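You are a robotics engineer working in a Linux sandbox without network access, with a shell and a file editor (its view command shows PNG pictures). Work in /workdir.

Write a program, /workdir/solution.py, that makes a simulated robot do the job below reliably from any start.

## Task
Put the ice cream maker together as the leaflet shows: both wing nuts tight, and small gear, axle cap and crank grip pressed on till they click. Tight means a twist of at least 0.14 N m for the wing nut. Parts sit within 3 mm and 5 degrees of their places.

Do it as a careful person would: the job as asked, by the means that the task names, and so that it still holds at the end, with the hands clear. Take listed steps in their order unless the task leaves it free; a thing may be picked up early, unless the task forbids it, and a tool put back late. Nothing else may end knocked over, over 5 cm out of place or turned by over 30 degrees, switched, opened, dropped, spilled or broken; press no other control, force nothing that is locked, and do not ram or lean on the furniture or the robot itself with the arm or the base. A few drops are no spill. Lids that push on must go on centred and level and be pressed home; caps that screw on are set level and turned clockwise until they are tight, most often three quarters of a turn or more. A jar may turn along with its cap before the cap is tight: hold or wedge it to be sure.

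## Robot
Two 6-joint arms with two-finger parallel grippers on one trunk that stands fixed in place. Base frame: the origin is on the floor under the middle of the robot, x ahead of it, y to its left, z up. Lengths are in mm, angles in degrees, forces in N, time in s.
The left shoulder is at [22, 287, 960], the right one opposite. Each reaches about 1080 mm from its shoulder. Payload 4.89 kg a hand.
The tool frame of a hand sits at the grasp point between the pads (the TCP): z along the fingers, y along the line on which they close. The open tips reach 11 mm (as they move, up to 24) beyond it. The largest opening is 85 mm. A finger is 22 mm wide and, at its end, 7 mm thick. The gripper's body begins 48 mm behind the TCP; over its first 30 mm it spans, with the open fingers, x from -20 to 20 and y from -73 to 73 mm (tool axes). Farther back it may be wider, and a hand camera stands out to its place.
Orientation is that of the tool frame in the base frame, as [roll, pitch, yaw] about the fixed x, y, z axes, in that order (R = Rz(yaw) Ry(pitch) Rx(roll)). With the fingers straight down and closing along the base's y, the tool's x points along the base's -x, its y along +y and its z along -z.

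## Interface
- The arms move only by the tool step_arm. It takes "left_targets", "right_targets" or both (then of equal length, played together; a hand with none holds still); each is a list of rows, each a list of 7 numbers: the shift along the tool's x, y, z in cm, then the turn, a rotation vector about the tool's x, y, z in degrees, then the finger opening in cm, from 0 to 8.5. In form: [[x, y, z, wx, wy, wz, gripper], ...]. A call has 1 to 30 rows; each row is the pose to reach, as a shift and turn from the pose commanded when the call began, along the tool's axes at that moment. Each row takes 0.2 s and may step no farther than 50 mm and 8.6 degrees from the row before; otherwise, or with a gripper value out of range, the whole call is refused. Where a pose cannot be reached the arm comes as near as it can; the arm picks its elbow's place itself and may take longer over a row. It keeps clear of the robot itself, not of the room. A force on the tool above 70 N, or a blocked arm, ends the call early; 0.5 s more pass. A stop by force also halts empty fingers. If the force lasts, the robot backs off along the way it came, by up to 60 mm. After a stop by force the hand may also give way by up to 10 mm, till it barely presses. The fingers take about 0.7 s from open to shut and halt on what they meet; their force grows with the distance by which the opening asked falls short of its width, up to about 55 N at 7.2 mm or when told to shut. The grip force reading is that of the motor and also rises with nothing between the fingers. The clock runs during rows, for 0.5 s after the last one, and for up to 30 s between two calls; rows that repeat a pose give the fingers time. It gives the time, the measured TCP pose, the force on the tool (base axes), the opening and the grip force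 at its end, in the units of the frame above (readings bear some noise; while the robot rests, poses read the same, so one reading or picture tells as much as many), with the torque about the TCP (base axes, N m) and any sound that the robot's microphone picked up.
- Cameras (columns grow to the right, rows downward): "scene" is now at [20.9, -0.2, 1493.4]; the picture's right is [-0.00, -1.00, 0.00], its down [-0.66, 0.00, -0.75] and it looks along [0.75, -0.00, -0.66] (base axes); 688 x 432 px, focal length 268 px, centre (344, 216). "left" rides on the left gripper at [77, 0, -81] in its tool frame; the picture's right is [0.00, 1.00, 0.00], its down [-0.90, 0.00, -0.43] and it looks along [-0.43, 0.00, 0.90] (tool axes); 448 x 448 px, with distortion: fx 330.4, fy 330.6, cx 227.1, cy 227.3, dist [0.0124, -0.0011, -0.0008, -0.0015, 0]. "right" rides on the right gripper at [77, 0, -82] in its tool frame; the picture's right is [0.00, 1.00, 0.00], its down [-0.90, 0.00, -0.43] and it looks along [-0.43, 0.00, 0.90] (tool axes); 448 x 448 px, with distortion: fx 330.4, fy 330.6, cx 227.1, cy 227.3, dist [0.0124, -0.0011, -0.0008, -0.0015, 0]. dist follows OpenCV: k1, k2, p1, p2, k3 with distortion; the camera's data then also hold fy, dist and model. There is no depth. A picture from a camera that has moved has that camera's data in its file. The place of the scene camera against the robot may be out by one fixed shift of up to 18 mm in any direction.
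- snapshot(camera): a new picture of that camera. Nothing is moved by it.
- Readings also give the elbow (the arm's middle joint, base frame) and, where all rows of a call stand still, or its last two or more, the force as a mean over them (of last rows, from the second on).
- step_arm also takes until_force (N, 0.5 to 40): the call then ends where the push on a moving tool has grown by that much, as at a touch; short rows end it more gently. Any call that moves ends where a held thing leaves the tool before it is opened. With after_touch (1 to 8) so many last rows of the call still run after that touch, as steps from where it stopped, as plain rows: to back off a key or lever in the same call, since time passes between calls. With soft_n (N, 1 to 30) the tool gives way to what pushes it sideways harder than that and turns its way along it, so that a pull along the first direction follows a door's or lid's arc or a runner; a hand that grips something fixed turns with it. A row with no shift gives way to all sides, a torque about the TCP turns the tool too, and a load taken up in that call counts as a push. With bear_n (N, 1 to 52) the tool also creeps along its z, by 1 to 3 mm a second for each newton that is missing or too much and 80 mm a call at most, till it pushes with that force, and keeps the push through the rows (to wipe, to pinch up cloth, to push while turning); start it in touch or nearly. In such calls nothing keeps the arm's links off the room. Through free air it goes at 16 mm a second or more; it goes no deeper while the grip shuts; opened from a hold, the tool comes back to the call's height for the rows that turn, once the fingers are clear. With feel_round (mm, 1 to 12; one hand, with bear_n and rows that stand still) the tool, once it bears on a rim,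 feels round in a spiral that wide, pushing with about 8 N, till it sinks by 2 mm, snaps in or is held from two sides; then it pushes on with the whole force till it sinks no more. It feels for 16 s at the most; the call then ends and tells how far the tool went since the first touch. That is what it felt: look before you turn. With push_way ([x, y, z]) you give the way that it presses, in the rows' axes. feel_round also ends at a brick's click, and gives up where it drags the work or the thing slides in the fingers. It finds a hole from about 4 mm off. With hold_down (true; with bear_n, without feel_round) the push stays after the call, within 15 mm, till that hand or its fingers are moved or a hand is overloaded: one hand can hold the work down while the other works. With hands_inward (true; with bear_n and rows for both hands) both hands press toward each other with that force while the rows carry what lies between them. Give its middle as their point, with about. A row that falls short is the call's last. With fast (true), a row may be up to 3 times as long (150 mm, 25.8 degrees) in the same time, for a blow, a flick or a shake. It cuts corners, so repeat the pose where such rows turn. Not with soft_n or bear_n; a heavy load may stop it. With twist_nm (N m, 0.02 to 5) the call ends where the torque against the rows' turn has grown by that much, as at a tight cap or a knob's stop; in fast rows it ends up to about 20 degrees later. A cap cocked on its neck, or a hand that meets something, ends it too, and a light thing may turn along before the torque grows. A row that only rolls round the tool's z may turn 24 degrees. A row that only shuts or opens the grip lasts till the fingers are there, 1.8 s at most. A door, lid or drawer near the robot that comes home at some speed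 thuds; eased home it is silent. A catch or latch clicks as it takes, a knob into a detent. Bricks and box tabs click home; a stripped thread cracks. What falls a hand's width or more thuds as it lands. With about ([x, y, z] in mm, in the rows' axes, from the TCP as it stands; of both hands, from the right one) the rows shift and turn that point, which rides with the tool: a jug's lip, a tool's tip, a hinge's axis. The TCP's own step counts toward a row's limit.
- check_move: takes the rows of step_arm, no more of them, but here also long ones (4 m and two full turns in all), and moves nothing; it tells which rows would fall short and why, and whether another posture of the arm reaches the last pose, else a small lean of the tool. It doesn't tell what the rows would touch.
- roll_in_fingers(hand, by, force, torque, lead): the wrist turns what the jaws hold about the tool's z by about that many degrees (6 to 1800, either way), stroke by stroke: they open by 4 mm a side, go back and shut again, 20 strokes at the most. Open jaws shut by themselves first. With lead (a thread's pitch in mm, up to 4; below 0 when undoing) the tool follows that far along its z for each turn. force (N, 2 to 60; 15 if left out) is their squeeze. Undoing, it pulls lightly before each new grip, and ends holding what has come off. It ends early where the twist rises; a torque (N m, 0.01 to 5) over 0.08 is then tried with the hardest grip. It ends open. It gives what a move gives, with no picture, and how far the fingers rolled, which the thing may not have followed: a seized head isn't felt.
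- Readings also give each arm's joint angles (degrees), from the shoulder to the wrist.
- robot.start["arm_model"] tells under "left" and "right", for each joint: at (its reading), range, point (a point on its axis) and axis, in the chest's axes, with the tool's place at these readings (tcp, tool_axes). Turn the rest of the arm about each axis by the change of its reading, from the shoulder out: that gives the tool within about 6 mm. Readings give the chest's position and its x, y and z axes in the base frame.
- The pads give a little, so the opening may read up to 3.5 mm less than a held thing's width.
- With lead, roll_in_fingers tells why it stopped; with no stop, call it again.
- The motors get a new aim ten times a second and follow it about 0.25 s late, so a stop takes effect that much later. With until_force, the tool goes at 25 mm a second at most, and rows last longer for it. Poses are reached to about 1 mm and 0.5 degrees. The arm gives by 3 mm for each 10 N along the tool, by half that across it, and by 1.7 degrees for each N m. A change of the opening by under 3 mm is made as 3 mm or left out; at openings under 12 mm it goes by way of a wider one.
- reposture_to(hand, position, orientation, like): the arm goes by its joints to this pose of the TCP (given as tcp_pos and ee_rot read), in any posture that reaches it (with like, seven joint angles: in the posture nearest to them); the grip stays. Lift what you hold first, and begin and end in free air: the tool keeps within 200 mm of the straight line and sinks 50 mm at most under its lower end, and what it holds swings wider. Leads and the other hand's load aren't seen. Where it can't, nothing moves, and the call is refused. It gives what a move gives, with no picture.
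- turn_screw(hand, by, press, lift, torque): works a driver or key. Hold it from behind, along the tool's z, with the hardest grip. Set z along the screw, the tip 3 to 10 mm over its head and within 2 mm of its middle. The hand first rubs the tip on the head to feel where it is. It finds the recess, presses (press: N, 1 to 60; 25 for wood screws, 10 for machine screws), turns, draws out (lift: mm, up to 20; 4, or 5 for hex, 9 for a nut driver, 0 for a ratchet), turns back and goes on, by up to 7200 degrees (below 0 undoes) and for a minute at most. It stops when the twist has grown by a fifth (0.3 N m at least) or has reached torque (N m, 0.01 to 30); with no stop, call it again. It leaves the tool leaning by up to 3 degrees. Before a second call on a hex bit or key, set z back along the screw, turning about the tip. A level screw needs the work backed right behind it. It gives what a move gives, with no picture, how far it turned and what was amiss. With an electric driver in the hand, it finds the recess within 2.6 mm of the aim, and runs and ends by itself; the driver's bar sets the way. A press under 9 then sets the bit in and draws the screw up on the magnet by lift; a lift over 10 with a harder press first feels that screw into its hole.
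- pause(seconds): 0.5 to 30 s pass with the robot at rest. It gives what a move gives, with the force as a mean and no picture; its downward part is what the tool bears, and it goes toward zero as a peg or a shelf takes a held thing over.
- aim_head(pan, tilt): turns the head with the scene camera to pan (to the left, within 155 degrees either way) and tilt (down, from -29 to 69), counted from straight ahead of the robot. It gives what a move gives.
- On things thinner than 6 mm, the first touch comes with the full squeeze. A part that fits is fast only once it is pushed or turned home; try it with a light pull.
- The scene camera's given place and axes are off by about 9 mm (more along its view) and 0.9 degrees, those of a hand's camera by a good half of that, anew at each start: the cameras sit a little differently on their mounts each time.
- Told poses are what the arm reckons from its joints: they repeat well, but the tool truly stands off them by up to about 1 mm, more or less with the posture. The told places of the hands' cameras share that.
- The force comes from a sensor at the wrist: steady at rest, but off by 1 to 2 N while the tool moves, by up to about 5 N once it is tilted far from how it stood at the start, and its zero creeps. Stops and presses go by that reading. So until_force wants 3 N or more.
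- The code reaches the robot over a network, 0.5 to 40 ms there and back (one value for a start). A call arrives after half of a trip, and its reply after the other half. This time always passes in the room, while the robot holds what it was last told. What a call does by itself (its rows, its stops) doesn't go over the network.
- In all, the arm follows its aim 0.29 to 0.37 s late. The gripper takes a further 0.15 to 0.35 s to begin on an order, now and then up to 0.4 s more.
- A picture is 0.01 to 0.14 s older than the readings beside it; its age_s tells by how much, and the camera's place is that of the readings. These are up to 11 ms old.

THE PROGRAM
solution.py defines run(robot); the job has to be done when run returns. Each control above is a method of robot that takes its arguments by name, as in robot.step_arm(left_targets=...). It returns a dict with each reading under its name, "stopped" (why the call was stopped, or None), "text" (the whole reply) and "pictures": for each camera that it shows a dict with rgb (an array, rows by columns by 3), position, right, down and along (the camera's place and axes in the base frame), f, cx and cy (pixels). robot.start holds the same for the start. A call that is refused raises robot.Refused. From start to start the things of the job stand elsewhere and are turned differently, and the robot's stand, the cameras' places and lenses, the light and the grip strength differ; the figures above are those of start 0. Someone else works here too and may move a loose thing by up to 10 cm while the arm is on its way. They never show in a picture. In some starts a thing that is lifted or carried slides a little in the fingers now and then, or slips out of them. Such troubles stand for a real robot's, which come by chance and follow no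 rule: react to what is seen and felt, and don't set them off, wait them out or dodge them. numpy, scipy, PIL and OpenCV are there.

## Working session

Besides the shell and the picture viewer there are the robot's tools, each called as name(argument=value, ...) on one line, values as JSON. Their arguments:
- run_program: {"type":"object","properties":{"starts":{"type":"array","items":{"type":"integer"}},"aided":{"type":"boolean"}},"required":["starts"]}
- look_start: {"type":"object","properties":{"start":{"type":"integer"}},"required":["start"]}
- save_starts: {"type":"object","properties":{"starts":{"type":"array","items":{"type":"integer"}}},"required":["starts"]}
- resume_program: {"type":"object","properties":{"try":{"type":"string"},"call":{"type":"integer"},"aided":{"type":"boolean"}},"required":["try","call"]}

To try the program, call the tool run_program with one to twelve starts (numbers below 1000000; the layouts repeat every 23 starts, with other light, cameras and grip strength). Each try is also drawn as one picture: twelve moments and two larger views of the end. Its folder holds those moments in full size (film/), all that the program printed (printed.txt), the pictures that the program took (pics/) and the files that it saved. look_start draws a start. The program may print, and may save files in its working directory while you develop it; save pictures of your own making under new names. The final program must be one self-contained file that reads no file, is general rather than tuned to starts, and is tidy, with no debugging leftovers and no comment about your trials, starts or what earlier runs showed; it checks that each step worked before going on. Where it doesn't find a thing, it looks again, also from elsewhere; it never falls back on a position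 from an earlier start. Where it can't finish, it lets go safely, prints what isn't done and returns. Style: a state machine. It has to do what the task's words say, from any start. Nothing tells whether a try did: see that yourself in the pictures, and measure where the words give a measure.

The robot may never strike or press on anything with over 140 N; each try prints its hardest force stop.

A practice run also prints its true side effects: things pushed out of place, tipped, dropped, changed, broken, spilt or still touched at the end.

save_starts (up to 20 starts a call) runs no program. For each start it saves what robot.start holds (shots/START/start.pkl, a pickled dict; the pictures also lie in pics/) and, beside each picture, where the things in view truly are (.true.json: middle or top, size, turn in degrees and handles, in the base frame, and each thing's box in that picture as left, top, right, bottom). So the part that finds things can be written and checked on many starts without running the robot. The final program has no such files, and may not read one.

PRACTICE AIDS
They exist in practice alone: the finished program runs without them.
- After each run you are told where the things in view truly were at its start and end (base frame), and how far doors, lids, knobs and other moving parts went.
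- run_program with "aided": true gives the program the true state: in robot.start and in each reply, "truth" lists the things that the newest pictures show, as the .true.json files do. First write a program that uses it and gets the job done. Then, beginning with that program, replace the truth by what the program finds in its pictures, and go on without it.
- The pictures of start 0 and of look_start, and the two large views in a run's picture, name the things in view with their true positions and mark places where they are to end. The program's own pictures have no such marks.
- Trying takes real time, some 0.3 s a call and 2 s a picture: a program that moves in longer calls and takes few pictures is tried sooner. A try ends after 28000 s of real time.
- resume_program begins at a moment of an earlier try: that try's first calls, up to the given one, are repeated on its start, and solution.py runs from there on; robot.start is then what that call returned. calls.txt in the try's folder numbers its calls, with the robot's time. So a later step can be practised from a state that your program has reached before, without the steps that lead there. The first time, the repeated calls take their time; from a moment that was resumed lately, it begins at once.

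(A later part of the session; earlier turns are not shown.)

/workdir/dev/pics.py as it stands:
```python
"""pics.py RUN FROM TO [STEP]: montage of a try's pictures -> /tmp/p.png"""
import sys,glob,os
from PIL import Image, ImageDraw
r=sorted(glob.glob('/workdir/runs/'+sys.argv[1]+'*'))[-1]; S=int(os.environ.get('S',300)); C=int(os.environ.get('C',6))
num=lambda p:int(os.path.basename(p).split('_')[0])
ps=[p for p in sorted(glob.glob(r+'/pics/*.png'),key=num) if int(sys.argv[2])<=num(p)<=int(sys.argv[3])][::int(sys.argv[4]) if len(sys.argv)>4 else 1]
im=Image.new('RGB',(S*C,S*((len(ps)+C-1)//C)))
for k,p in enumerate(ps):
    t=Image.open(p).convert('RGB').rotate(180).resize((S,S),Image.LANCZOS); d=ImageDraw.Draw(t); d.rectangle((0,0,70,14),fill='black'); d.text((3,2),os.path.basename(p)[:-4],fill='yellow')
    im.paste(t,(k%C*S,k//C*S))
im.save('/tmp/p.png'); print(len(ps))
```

run_program(starts=[298,299,300,301,302,303,304,305,306,307,308,309])

```text
start 298: the program ran to its end; ended at 1225 s after 535 calls; force stops 0; side effects: none; picture: runs/050_start298/film.png
truly, at the start (base frame, mm): cream can middle [870.0, 270.0, 798.0], turned -90.0 degrees; dasher middle [725.0, 270.0, 820.0], turned -90.0 degrees; can cover middle [865.0, 424.0, 770.0], turned -70.0 degrees; gear bridge middle [802.0, -219.0, 785.0], turned 54.0 degrees; flanged bush middle [760.0, 469.0, 767.0], turned -5.0 degrees; wheel spacer middle [857.0, 507.0, 763.0], turned 82.0 degrees; crank wheel middle [749.0, -51.0, 774.0], turned 2.0 degrees; wing nut middle [699.0, 411.0, 766.0], turned 86.0 degrees; wing nut middle [621.0, 337.0, 756.0], turned -73.0 degrees; small gear middle [744.0, -190.0, 764.0], turned -89.0 degrees; axle cap middle [668.0, -158.0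, 767.0], turned -157.0 degrees; crank grip middle [731.0, 26.0, 770.0], turned -158.0 degrees; ice cream maker tub middle [840.0, 100.0, 824.0], turned -90.0 degrees; ice cream maker work board middle [790.0, 100.0, 774.0], turned -90.0 degrees
truly, at the end (base frame, mm): cream can middle [838.0, 99.0, 810.0], turned -65.0 degrees; dasher middle [838.0, 99.0, 835.0], turned 87.0 degrees; can cover middle [838.0, 99.0, 854.0], turned -73.0 degrees; gear bridge middle [859.0, 99.0, 886.0], turned -89.0 degrees; flanged bush middle [838.0, 99.0, 876.0], turned -5.0 degrees; crank wheel middle [894.0, 100.0, 900.0], turned -88.0 degrees; wing nut middle [837.0, 172.0, 885.0], turned -91.0 degrees; wing nut middle [839.0, 25.0, 885.0], turned -54.0 degrees; small gear middle [838.0, 99.0, 890.0], turned -89.0 degrees; axle cap middle [895.0, 100.0, 904.0], turned -150.0 degrees; crank grip middle [925.0, 101.0, 913.0], turned -123.0 degrees
truly, parts that move: kitchen scale tare button slides from 0 (shut) to 2 (open) mm: -0 at the start, -0 to -0 on the way, -0 at the end
The left wing nut has borne 0.27 N m.
Setback (right wing nut): the part has slipped out of the hand
The right wing nut has borne 0.24 N m.
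The ice cream maker is put together.

start 299: the program ran to its end; ended at 1202 s after 541 calls; force stops 0; side effects: none; picture: runs/050_start299/film.png
truly, at the start (base frame, mm): cream can middle [835.0, 101.0, 798.0], turned 164.0 degrees; dasher middle [725.0, 120.0, 820.0], turned -90.0 degrees; can cover middle [903.0, 271.0, 770.0], turned 144.0 degrees; gear bridge middle [934.0, -296.0, 781.0], turned -104.0 degrees; flanged bush middle [807.0, 339.0, 767.0], turned -130.0 degrees; wheel spacer middle [760.0, 231.0, 763.0], turned -123.0 degrees; crank wheel middle [730.0, -208.0, 774.0], turned 116.0 degrees; wing nut middle [671.0, 358.0, 766.0], turned 107.0 degrees; small gear middle [776.0, -403.0, 764.0], turned -1.0 degrees; axle cap middle [676.0, -308.0, 767.0], turned -26.0 degrees; crank grip middle [729.0, -387.0, 770.0], turned -90.0 degrees; ice cream maker work board middle [790.0, -50.0, 774.0], turned -90.0 degrees; ice cream maker tub middle [840.0, -50.0, 824.0], turned -90.0 degrees
truly, at the end (base frame, mm): cream can middle [839.0, -52.0, 810.0], turned -157.0 degrees; dasher middle [839.0, -52.0, 835.0], turned 90.0 degrees; can cover middle [839.0, -52.0, 854.0], turned 173.0 degrees; gear bridge middle [861.0, -52.0, 886.0], turned -90.0 degrees; flanged bush middle [839.0, -52.0, 876.0], turned -33.0 degrees; wheel spacer middle [896.0, -52.0, 880.0], turned 35.0 degrees; crank wheel middle [896.0, -52.0, 900.0], turned -89.0 degrees; wing nut middle [840.0, -125.0, 885.0], turned -79.0 degrees; wing nut middle [839.0, 22.0, 885.0], turned 12.0 degrees; small gear middle [839.0, -52.0, 890.0], turned 20.0 degrees; axle cap middle [896.0, -52.0, 904.0], turned -165.0 degrees; crank grip middle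 [927.0, -52.0, 913.0], turned -79.0 degrees
truly, parts that move: salad spinner crank turns from 0 (shut) to 360 (open) degrees: 0 at the start, 0 to 0 on the way, 0 at the end
The left wing nut has borne 0.28 N m.
Setback (right wing nut): the part is not in the hand
Setback (right wing nut): the part is not in the hand
The right wing nut has borne 0.27 N m.
The ice cream maker is put together.

start 300: the program ran to its end; ended at 1077 s after 505 calls; force stops 0; side effects: none; picture: runs/050_start300/film.png
truly, at the start (base frame, mm): cream can middle [811.0, 177.0, 798.0], turned 73.0 degrees; dasher middle [725.0, 170.0, 820.0], turned -90.0 degrees; can cover middle [718.0, 411.0, 770.0], turned 102.0 degrees; gear bridge middle [890.0, -309.0, 782.0], turned -33.0 degrees; flanged bush middle [869.0, 402.0, 767.0], turned -23.0 degrees; wheel spacer middle [742.0, 280.0, 763.0], turned -176.0 degrees; crank wheel middle [690.0, -46.0, 774.0], turned 83.0 degrees; wing nut middle [693.0, 74.0, 766.0], turned -154.0 degrees; wing nut middle [651.0, 323.0, 766.0], turned -54.0 degrees; small gear middle [745.0, -290.0, 764.0], turned -90.0 degrees; axle cap middle [680.0, -285.0, 767.0], turned -90.0 degrees; crank grip middle [734.0, -227.0, 770.0], turned -55.0 degrees; ice cream maker tub middle [840.0, 0.0, 824.0], turned -90.0 degrees; ice cream maker work board middle [790.0, 0.0, 774.0], turned -90.0 degrees
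truly, at the end (base frame, mm): cream can middle [841.0, 1.0, 810.0], turned 129.0 degrees; dasher middle [842.0, 1.0, 835.0], turned 90.0 degrees; can cover middle [842.0, 2.0, 854.0], turned -176.0 degrees; gear bridge middle [863.0, 1.0, 886.0], turned -90.0 degrees; flanged bush middle [841.0, 2.0, 876.0], turned 66.0 degrees; wheel spacer middle [898.0, 1.0, 880.0], turned -44.0 degrees; crank wheel middle [898.0, 1.0, 900.0], turned -89.0 degrees; wing nut middle [841.0, -72.0, 885.0], turned 33.0 degrees; wing nut middle [841.0, 75.0, 885.0], turned 87.0 degrees; small gear middle [842.0, 1.0, 890.0], turned 161.0 degrees; axle cap middle [898.0, 1.0, 904.0], turned 124.0 degrees; crank grip middle [929.0, 1.0, 913.0], turned -139.0 degrees
truly, parts that move: kitchen scale tare button slides from 0 (shut) to 2 (open) mm: -0 at the start, -0 to -0 on the way, -0 at the end
Setback (can cover): the part is not in the hand
The left wing nut has borne 0.27 N m.
The right wing nut has borne 0.25 N m.
The ice cream maker is put together.

start 301: the program ran to its end; ended at 1377 s after 614 calls; force stops 1, the hardest at 70 N; side effects: none; picture: runs/050_start301/film.png
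truly, at the start (base frame, mm): cream can middle [920.0, 70.0, 798.0], turned -90.0 degrees; dasher middle [775.0, 70.0, 820.0], turned -90.0 degrees; can cover middle [920.0, 190.0, 770.0], turned -90.0 degrees; gear bridge middle [931.0, -354.0, 786.0], turned 103.0 degrees; flanged bush middle [897.0, 278.0, 767.0], turned -171.0 degrees; wheel spacer middle [800.0, 315.0, 763.0], turned 24.0 degrees; crank wheel middle [765.0, -280.0, 774.0], turned -90.0 degrees; wing nut middle [730.0, 109.0, 766.0], turned -151.0 degrees; wing nut middle [664.0, 291.0, 756.0], turned 34.0 degrees; small gear middle [812.0, -361.0, 764.0], turned -62.0 degrees; axle cap middle [730.0, -385.0, 767.0], turned -90.0 degrees; crank grip middle [760.0, -455.0, 777.0], turned -90.0 degrees; ice cream maker work board middle [840.0, -100.0, 774.0], turned -90.0 degrees
truly, at the end (base frame, mm): cream can middle [889.0, -99.0, 810.0], turned -63.0 degrees; dasher middle [889.0, -99.0, 835.0], turned -102.0 degrees; can cover middle [890.0, -99.0, 854.0], turned -54.0 degrees; gear bridge middle [910.0, -99.0, 886.0], turned -92.0 degrees; flanged bush middle [889.0, -98.0, 876.0], turned 168.0 degrees; wheel spacer middle [945.0, -100.0, 880.0], turned 65.0 degrees; crank wheel middle [945.0, -100.0, 900.0], turned -91.0 degrees; wing nut middle [892.0, -25.0, 885.0], turned -29.0 degrees; wing nut middle [887.0, -172.0, 885.0], turned 109.0 degrees; small gear middle [889.0, -98.0, 890.0], turned -164.0 degrees; axle cap middle [946.0, -100.0, 904.0], turned 138.0 degrees; crank grip middle [976.0, -101.0, 913.0], turned 167.0 degrees
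truly, parts that move: kitchen scale tare button slides from 0 (shut) to 2 (open) mm: -0 at the start, -0 to -0 on the way, -0 at the end
Setback (gear bridge): the part sits badly in the hand
The left wing nut has borne 0.26 N m.
Setback (right wing nut): the part is not in the hand
The right wing nut has borne 0.31 N m.
Setback (flanged bush): the part has slipped out of the hand
Setback (crank wheel): the part is caught
The ice cream maker is put together.

start 302: the program ran to its end; ended at 1587 s after 655 calls; force stops 0; side effects: none; picture: runs/050_start302/film.png
truly, at the start (base frame, mm): cream can middle [920.0, 120.0, 798.0], turned -90.0 degrees; dasher middle [775.0, 120.0, 820.0], turned -90.0 degrees; can cover middle [920.0, 240.0, 770.0], turned -90.0 degrees; gear bridge middle [947.0, -342.0, 782.0], turned -152.0 degrees; flanged bush middle [812.0, 394.0, 761.0], turned 2.0 degrees; crank wheel middle [751.0, -245.0, 774.0], turned 61.0 degrees; wing nut middle [739.0, 96.0, 766.0], turned -25.0 degrees; wing nut middle [680.0, 163.0, 759.0], turned 117.0 degrees; small gear middle [888.0, -433.0, 764.0], turned -129.0 degrees; axle cap middle [730.0, -335.0, 767.0], turned -90.0 degrees; crank grip middle [764.0, -394.0, 770.0], turned -54.0 degrees
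truly, at the end (base frame, mm): cream can middle [890.0, -47.0, 810.0], turned -58.0 degrees; dasher middle [890.0, -47.0, 835.0], turned -89.0 degrees; can cover middle [891.0, -46.0, 854.0], turned -55.0 degrees; gear bridge middle [912.0, -46.0, 886.0], turned -89.0 degrees; flanged bush middle [891.0, -46.0, 876.0], turned -98.0 degrees; wheel spacer middle [947.0, -46.0, 880.0], turned 170.0 degrees; crank wheel middle [947.0, -46.0, 900.0], turned -90.0 degrees; wing nut middle [889.0, 26.0, 885.0], turned 64.0 degrees; wing nut middle [891.0, -121.0, 885.0], turned 22.0 degrees; small gear middle [890.0, -46.0, 890.0], turned 90.0 degrees; crank grip middle [978.0, -45.0, 913.0], turned -124.0 degrees
truly, parts that move: salad spinner crank turns from 0 (shut) to 360 (open) degrees: 0 at the start, 0 to 0 on the way, 0 at the end; kitchen scale tare button slides from 0 (shut) to 2 (open) mm: -0 at the start, -0 to -0 on the way, -0 at the end
Setback (left wing nut): the part is not in the hand
Setback (left wing nut): the part is not in the hand
Setback (left wing nut): the part is not where it was
Setback (left wing nut): something is missing
The left wing nut has borne 0.26 N m.
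The right wing nut has borne 0.27 N m.
Setback (flanged bush): the part is not in the hand
The ice cream maker is put together.

start 303: the program ran to its end; ended at 1097 s after 433 calls; force stops 0; side effects: none; picture: runs/050_start303/film.png
truly, at the start (base frame, mm): cream can middle [837.0, 172.0, 798.0], turned 26.0 degrees; dasher middle [725.0, 170.0, 820.0], turned -90.0 degrees; can cover middle [870.0, 290.0, 770.0], turned -90.0 degrees; gear bridge middle [861.0, -230.0, 786.0], turned -90.0 degrees; flanged bush middle [791.0, 411.0, 767.0], turned 78.0 degrees; crank wheel middle [715.0, -180.0, 774.0], turned -90.0 degrees; wing nut middle [728.0, 88.0, 766.0], turned -145.0 degrees; wing nut middle [644.0, 173.0, 768.0], turned -49.0 degrees; small gear middle [833.0, -382.0, 764.0], turned -162.0 degrees; axle cap middle [680.0, -285.0, 767.0], turned -90.0 degrees; crank grip middle [700.0, -330.0, 770.0], turned 176.0 degrees
truly, at the end (base frame, mm): cream can middle [840.0, -1.0, 810.0], turned 59.0 degrees; dasher middle [846.0, 20.0, 848.0], turned 76.0 degrees; can cover middle [870.0, 290.0, 770.0], turned -90.0 degrees; gear bridge middle [861.0, -230.0, 786.0], turned -90.0 degrees; flanged bush middle [791.0, 411.0, 767.0], turned 78.0 degrees; wheel spacer middle [882.0, 378.0, 763.0], turned 116.0 degrees; crank wheel middle [715.0, -180.0, 774.0], turned -90.0 degrees; wing nut middle [644.0, 173.0, 768.0], turned -49.0 degrees; small gear middle [833.0, -382.0, 764.0], turned -162.0 degrees; axle cap middle [680.0, -285.0, 767.0], turned -90.0 degrees; crank grip middle [700.0, -325.0, 770.0], turned 98.0 degrees
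truly, parts that move: kitchen scale tare button slides from 0 (shut) to 2 (open) mm: -0 at the start, -0 to -0 on the way, -0 at the end
Setback (dasher): the part met something on its way down
Setback (dasher): the part is not in the machine
Setback (dasher): the part is not in the hand
Setback (dasher): the part is not where it was
Setback (dasher): the part is not in the hand
Setback (dasher): something is missing
Setback (dasher): the part is not in the machine
Setback (dasher): something is missing
Setback (dasher): the part is not where it was
Setback (dasher): the part is not where it was
Setback (dasher): something is missing
Setback (dasher): something is missing
Not done: dasher, can cover, gear bridge, left wing nut, right wing nut, flanged bush, wheel spacer, small gear, crank wheel, axle cap, crank grip.

start 304: the program ran to its end; ended at 1271 s after 577 calls; force stops 0; side effects: none; picture: runs/050_start304/film.png
truly, at the start (base frame, mm): cream can middle [832.0, 148.0, 798.0], turned -19.0 degrees; dasher middle [725.0, 120.0, 820.0], turned -90.0 degrees; can cover middle [877.0, 336.0, 770.0], turned -125.0 degrees; gear bridge middle [863.0, -255.0, 787.0], turned 94.0 degrees; flanged bush middle [752.0, 207.0, 767.0], turned -7.0 degrees; wheel spacer middle [783.0, 328.0, 763.0], turned -114.0 degrees; crank wheel middle [715.0, -230.0, 774.0], turned -90.0 degrees; wing nut middle [734.0, 32.0, 766.0], turned -137.0 degrees; wing nut middle [628.0, 213.0, 761.0], turned 8.0 degrees; small gear middle [873.0, -385.0, 764.0], turned -138.0 degrees; axle cap middle [665.0, -328.0, 767.0], turned -73.0 degrees; crank grip middle [690.0, -407.0, 770.0], turned 89.0 degrees; ice cream maker work board middle [790.0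, -50.0, 774.0], turned -90.0 degrees; ice cream maker tub middle [840.0, -50.0, 824.0], turned -90.0 degrees
truly, at the end (base frame, mm): cream can middle [839.0, -53.0, 810.0], turned 27.0 degrees; dasher middle [839.0, -53.0, 835.0], turned 88.0 degrees; can cover middle [840.0, -53.0, 854.0], turned -68.0 degrees; gear bridge middle [861.0, -53.0, 886.0], turned -91.0 degrees; flanged bush middle [840.0, -53.0, 876.0], turned 82.0 degrees; wheel spacer middle [896.0, -54.0, 880.0], turned 6.0 degrees; crank wheel middle [896.0, -54.0, 900.0], turned -89.0 degrees; wing nut middle [842.0, 21.0, 885.0], turned 28.0 degrees; wing nut middle [838.0, -126.0, 885.0], turned -16.0 degrees; small gear middle [839.0, -53.0, 890.0], turned -92.0 degrees; crank grip middle [927.0, -54.0, 913.0], turned 152.0 degrees
Setback (left wing nut): the part sits badly in the hand
Setback (left wing nut): the part has slipped out of the hand
The left wing nut has borne 0.27 N m.
The right wing nut has borne 0.25 N m.
Setback (small gear): the part has slipped out of the hand
Setback (small gear): the fingers met something
Setback (small gear): the fingers met something
The ice cream maker is put together.

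start 305: the program ran to its end; ended at 1002 s after 438 calls; force stops 0; side effects: none; picture: runs/050_start305/film.png
truly, at the start (base frame, mm): cream can middle [891.0, 204.0, 798.0], turned -166.0 degrees; dasher middle [775.0, 220.0, 820.0], turned -90.0 degrees; can cover middle [916.0, 435.0, 770.0], turned -130.0 degrees; gear bridge middle [911.0, -180.0, 786.0], turned -90.0 degrees; flanged bush middle [905.0, 318.0, 767.0], turned -40.0 degrees; wheel spacer middle [815.0, 415.0, 763.0], turned 12.0 degrees; crank wheel middle [793.0, -104.0, 774.0], turned -16.0 degrees; wing nut middle [964.0, 335.0, 766.0], turned -177.0 degrees; wing nut middle [679.0, 408.0, 757.0], turned -96.0 degrees; small gear middle [841.0, -326.0, 764.0], turned -1.0 degrees; axle cap middle [710.0, -273.0, 767.0], turned -19.0 degrees; crank grip middle [781.0, -202.0, 770.0], turned 18.0 degrees
truly, at the end (base frame, mm): cream can middle [890.0, 49.0, 810.0], turned -120.0 degrees; dasher middle [876.0, 68.0, 847.0], turned 100.0 degrees; can cover middle [916.0, 435.0, 770.0], turned -130.0 degrees; gear bridge middle [912.0, -180.0, 786.0], turned -90.0 degrees; flanged bush middle [905.0, 318.0, 767.0], turned -40.0 degrees; wheel spacer middle [815.0, 415.0, 763.0], turned 12.0 degrees; crank wheel middle [793.0, -104.0, 774.0], turned -16.0 degrees; wing nut middle [966.0, 335.0, 766.0], turned -177.0 degrees; wing nut middle [679.0, 408.0, 757.0], turned -96.0 degrees; small gear middle [841.0, -326.0, 764.0], turned -1.0 degrees; axle cap middle [710.0, -273.0, 767.0], turned -19.0 degrees; crank grip middle [783.0, -207.0, 770.0], turned -60.0 degrees
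truly, parts that move: kitchen scale tare button slides from 0 (shut) to 2 (open) mm: -0 at the start, -0 to -0 on the way, -0 at the end
Setback (cream can): the part has slipped out of the hand
Setback (dasher): the part met something on its way down
Setback (dasher): the part is not in the machine
Setback (dasher): something is missing
Setback (dasher): something is missing
Setback (dasher): the part is not in the hand
Setback (dasher): the part is not in the machine
Setback (dasher): something is missing
Setback (dasher): the part is not where it was
Setback (dasher): something is missing
Setback (dasher): the part is not where it was
Setback (dasher): something is missing
Setback (dasher): the part is not where it was
Not done: dasher, can cover, gear bridge, left wing nut, right wing nut, flanged bush, wheel spacer, small gear, crank wheel, axle cap, crank grip.

start 306: the program ran to its end; ended at 1056 s after 485 calls; force stops 0; side effects: none; picture: runs/050_start306/film.png
truly, at the start (base frame, mm): cream can middle [899.0, 158.0, 798.0], turned -24.0 degrees; dasher middle [725.0, 170.0, 820.0], turned -90.0 degrees; can cover middle [892.0, 381.0, 770.0], turned -101.0 degrees; gear bridge middle [852.0, -286.0, 786.0], turned 56.0 degrees; flanged bush middle [805.0, 441.0, 758.0], turned -104.0 degrees; wheel spacer middle [711.0, 389.0, 763.0], turned 123.0 degrees; crank wheel middle [680.0, -126.0, 774.0], turned -17.0 degrees; wing nut middle [954.0, 276.0, 757.0], turned 122.0 degrees; wing nut middle [628.0, 244.0, 761.0], turned -173.0 degrees; small gear middle [745.0, -290.0, 764.0], turned -90.0 degrees; axle cap middle [680.0, -285.0, 767.0], turned -90.0 degrees; crank grip middle [730.0, -368.0, 770.0], turned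 -32.0 degrees
truly, at the end (base frame, mm): cream can middle [840.0, -1.0, 810.0], turned -30.0 degrees; dasher middle [841.0, -1.0, 835.0], turned 89.0 degrees; can cover middle [841.0, 0.0, 854.0], turned -15.0 degrees; gear bridge middle [862.0, -1.0, 886.0], turned -91.0 degrees; flanged bush middle [841.0, -1.0, 876.0], turned -52.0 degrees; wheel spacer middle [897.0, -2.0, 880.0], turned -113.0 degrees; crank wheel middle [897.0, -2.0, 900.0], turned -91.0 degrees; wing nut middle [841.0, 73.0, 885.0], turned 54.0 degrees; wing nut middle [839.0, -74.0, 885.0], turned -165.0 degrees; small gear middle [841.0, -1.0, 890.0], turned 161.0 degrees; axle cap middle [898.0, -2.0, 904.0], turned 113.0 degrees; crank grip middle [928.0, -3.0, 913.0], turned -78.0 degrees
truly, parts that move: kitchen scale tare button slides from 0 (shut) to 2 (open) mm: -0 at the start, -0 to -0 on the way, -0 at the end
The left wing nut has borne 0.24 N m.
The right wing nut has borne 0.24 N m.
The ice cream maker is put together.

start 307: the program ran to its end; ended at 1275 s after 572 calls; force stops 0; side effects: none; picture: runs/050_start307/film.png
truly, at the start (base frame, mm): cream can middle [964.0, 231.0, 798.0], turned 69.0 degrees; dasher middle [775.0, 220.0, 820.0], turned -90.0 degrees; can cover middle [827.0, 473.0, 769.0], turned 179.0 degrees; gear bridge middle [952.0, -245.0, 781.0], turned -163.0 degrees; flanged bush middle [887.0, 338.0, 767.0], turned -13.0 degrees; wheel spacer middle [931.0, 379.0, 763.0], turned 44.0 degrees; crank wheel middle [738.0, -1.0, 774.0], turned 121.0 degrees; wing nut middle [826.0, 204.0, 766.0], turned -111.0 degrees; wing nut middle [681.0, 417.0, 758.0], turned -80.0 degrees; small gear middle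 [887.0, -332.0, 764.0], turned 109.0 degrees; axle cap middle [714.0, -216.0, 767.0], turned -14.0 degrees; crank grip middle [771.0, -268.0, 770.0], turned -46.0 degrees; ice cream maker work board middle [840.0, 50.0, 774.0], turned -90.0 degrees; ice cream maker tub middle [890.0, 50.0, 824.0], turned -90.0 degrees
truly, at the end (base frame, mm): cream can middle [890.0, 50.0, 810.0], turned 64.0 degrees; dasher middle [890.0, 50.0, 835.0], turned 90.0 degrees; can cover middle [890.0, 50.0, 854.0], turned 99.0 degrees; gear bridge middle [911.0, 50.0, 886.0], turned -90.0 degrees; flanged bush middle [890.0, 51.0, 876.0], turned 33.0 degrees; crank wheel middle [946.0, 50.0, 900.0], turned -92.0 degrees; wing nut middle [890.0, 123.0, 885.0], turned -176.0 degrees; wing nut middle [889.0, -24.0, 885.0], turned -147.0 degrees; small gear middle [890.0, 51.0, 890.0], turned 90.0 degrees; axle cap middle [946.0, 50.0, 904.0], turned 25.0 degrees; crank grip middle [977.0, 49.0, 913.0], turned 132.0 degrees
truly, parts that move: kitchen scale tare button slides from 0 (shut) to 2 (open) mm: -0 at the start, -0 to -0 on the way, -0 at the end
The left wing nut has borne 0.27 N m.
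The right wing nut has borne 0.27 N m.
Setback (axle cap): the part is not in the hand
The ice cream maker is put together.

start 308: the program ran to its end; ended at 1342 s after 590 calls; force stops 0; side effects: none; picture: runs/050_start308/film.png
truly, at the start (base frame, mm): cream can middle [812.0, 108.0, 798.0], turned -102.0 degrees; dasher middle [725.0, 120.0, 820.0], turned -90.0 degrees; can cover middle [891.0, 293.0, 770.0], turned 45.0 degrees; gear bridge middle [880.0, -255.0, 787.0], turned -145.0 degrees; flanged bush middle [770.0, 268.0, 767.0], turned 149.0 degrees; wheel spacer middle [721.0, 397.0, 754.0], turned 13.0 degrees; crank wheel middle [686.0, -204.0, 774.0], turned -99.0 degrees; wing nut middle [920.0, 158.0, 766.0], turned -173.0 degrees; wing nut middle [673.0, 335.0, 766.0], turned -63.0 degrees; small gear middle [777.0, -402.0, 764.0], turned 116.0 degrees; axle cap middle [680.0, -335.0, 767.0], turned -90.0 degrees; crank grip middle [728.0, -324.0, 770.0], turned 30.0 degrees; ice cream maker work board middle [790.0, -50.0, 774.0], turned -90.0 degrees
truly, at the end (base frame, mm): cream can middle [838.0, -53.0, 810.0], turned -47.0 degrees; dasher middle [839.0, -53.0, 835.0], turned 86.0 degrees; can cover middle [839.0, -53.0, 854.0], turned 90.0 degrees; gear bridge middle [860.0, -54.0, 886.0], turned -92.0 degrees; flanged bush middle [839.0, -53.0, 876.0], turned -95.0 degrees; wheel spacer middle [895.0, -55.0, 880.0], turned -107.0 degrees; crank wheel middle [895.0, -55.0, 900.0], turned -92.0 degrees; wing nut middle [837.0, -127.0, 885.0], turned -38.0 degrees; wing nut middle [840.0, 20.0, 885.0], turned -10.0 degrees; small gear middle [839.0, -53.0, 890.0], turned 124.0 degrees; crank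 grip middle [926.0, -56.0, 913.0], turned 122.0 degrees
truly, parts that move: kitchen scale tare button slides from 0 (shut) to 2 (open) mm: -0 at the start, -0 to -0 on the way, -0 at the end
The left wing nut has borne 0.32 N m.
Setback (right wing nut): the part is not in the hand
Setback (right wing nut): the part is not where it was
Setback (right wing nut): something is missing
The right wing nut has borne 0.27 N m.
The ice cream maker is put together.

start 309: the program ran to its end; ended at 1166 s after 492 calls; force stops 0; side effects: none; picture: runs/050_start309/film.png
truly, at the start (base frame, mm): cream can middle [932.0, 305.0, 798.0], turned -83.0 degrees; dasher middle [725.0, 270.0, 820.0], turned -90.0 degrees; can cover middle [852.0, 484.0, 770.0], turned -10.0 degrees; gear bridge middle [887.0, -142.0, 786.0], turned -25.0 degrees; flanged bush middle [867.0, 394.0, 767.0], turned -61.0 degrees; wheel spacer middle [756.0, 476.0, 763.0], turned -176.0 degrees; crank wheel middle [694.0, -38.0, 774.0], turned -105.0 degrees; wing nut middle [950.0, 393.0, 757.0], turned -17.0 degrees; wing nut middle [651.0, 443.0, 766.0], turned 83.0 degrees; small gear middle [840.0, -271.0, 764.0], turned -18.0 degrees; axle cap middle [666.0, -124.0, 767.0], turned -35.0 degrees; crank grip middle [709.0, -221.0, 770.0], turned -94.0 degrees; ice cream maker tub middle [840.0, 100.0, 824.0], turned -90.0 degrees; ice cream maker work board middle [790.0, 100.0, 774.0], turned -90.0 degrees; kitchen scale middle [1000.0, -505.0, 769.0], turned -90.0 degrees
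truly, at the end (base frame, mm): cream can middle [837.0, 99.0, 810.0], turned -92.0 degrees; dasher middle [837.0, 99.0, 835.0], turned 88.0 degrees; can cover middle [837.0, 100.0, 854.0], turned -22.0 degrees; gear bridge middle [858.0, 99.0, 886.0], turned -91.0 degrees; flanged bush middle [837.0, 100.0, 876.0], turned -70.0 degrees; crank wheel middle [894.0, 98.0, 900.0], turned -92.0 degrees; wing nut middle [839.0, 172.0, 885.0], turned -120.0 degrees; wing nut middle [836.0, 25.0, 885.0], turned -15.0 degrees; small gear middle [837.0, 100.0, 890.0], turned -127.0 degrees; axle cap middle [894.0, 98.0, 904.0], turned -170.0 degrees; crank grip middle [925.0, 97.0, 913.0], turned -109.0 degrees
truly, parts that move: kitchen scale tare button slides from 0 (shut) to 2 (open) mm: -0 at the start, -0 to -0 on the way, -0 at the end
Setback (left wing nut): the part is not in the hand
The left wing nut has borne 0.27 N m.
The right wing nut has borne 0.27 N m.
The ice cream maker is put together.
```

```bash
cd /workdir; for k in 303 305; do ls runs/050_start$k/pics/*.png | sed 's/.*\///' | sort -n | sed -n '24,48p' | tr '\n' ' '; echo; done; S=300 C=6 python3 dev/pics.py 050_start303 60 112; cp /tmp/p.png /tmp/p1.png
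```

```text
065_left.png 067_left.png 070_left.png 074_left.png 083_left.png 085_left.png 097_left.png 099_left.png 104_right.png 106_right.png 109_right.png 113_left.png 115_left.png 117_left.png 120_left.png 128_left.png 130_left.png 132_left.png 135_left.png 137_left.png 139_left.png 143_left.png 145_left.png 147_left.png 149_left.png 
064_left.png 066_left.png 070_left.png 073_left.png 080_left.png 083_left.png 089_left.png 091_left.png 093_left.png 096_left.png 098_left.png 107_left.png 109_left.png 111_left.png 123_left.png 125_left.png 128_left.png 131_left.png 133_left.png 136_left.png 138_left.png 140_left.png 142_left.png 144_left.png 147_left.png 
12
```

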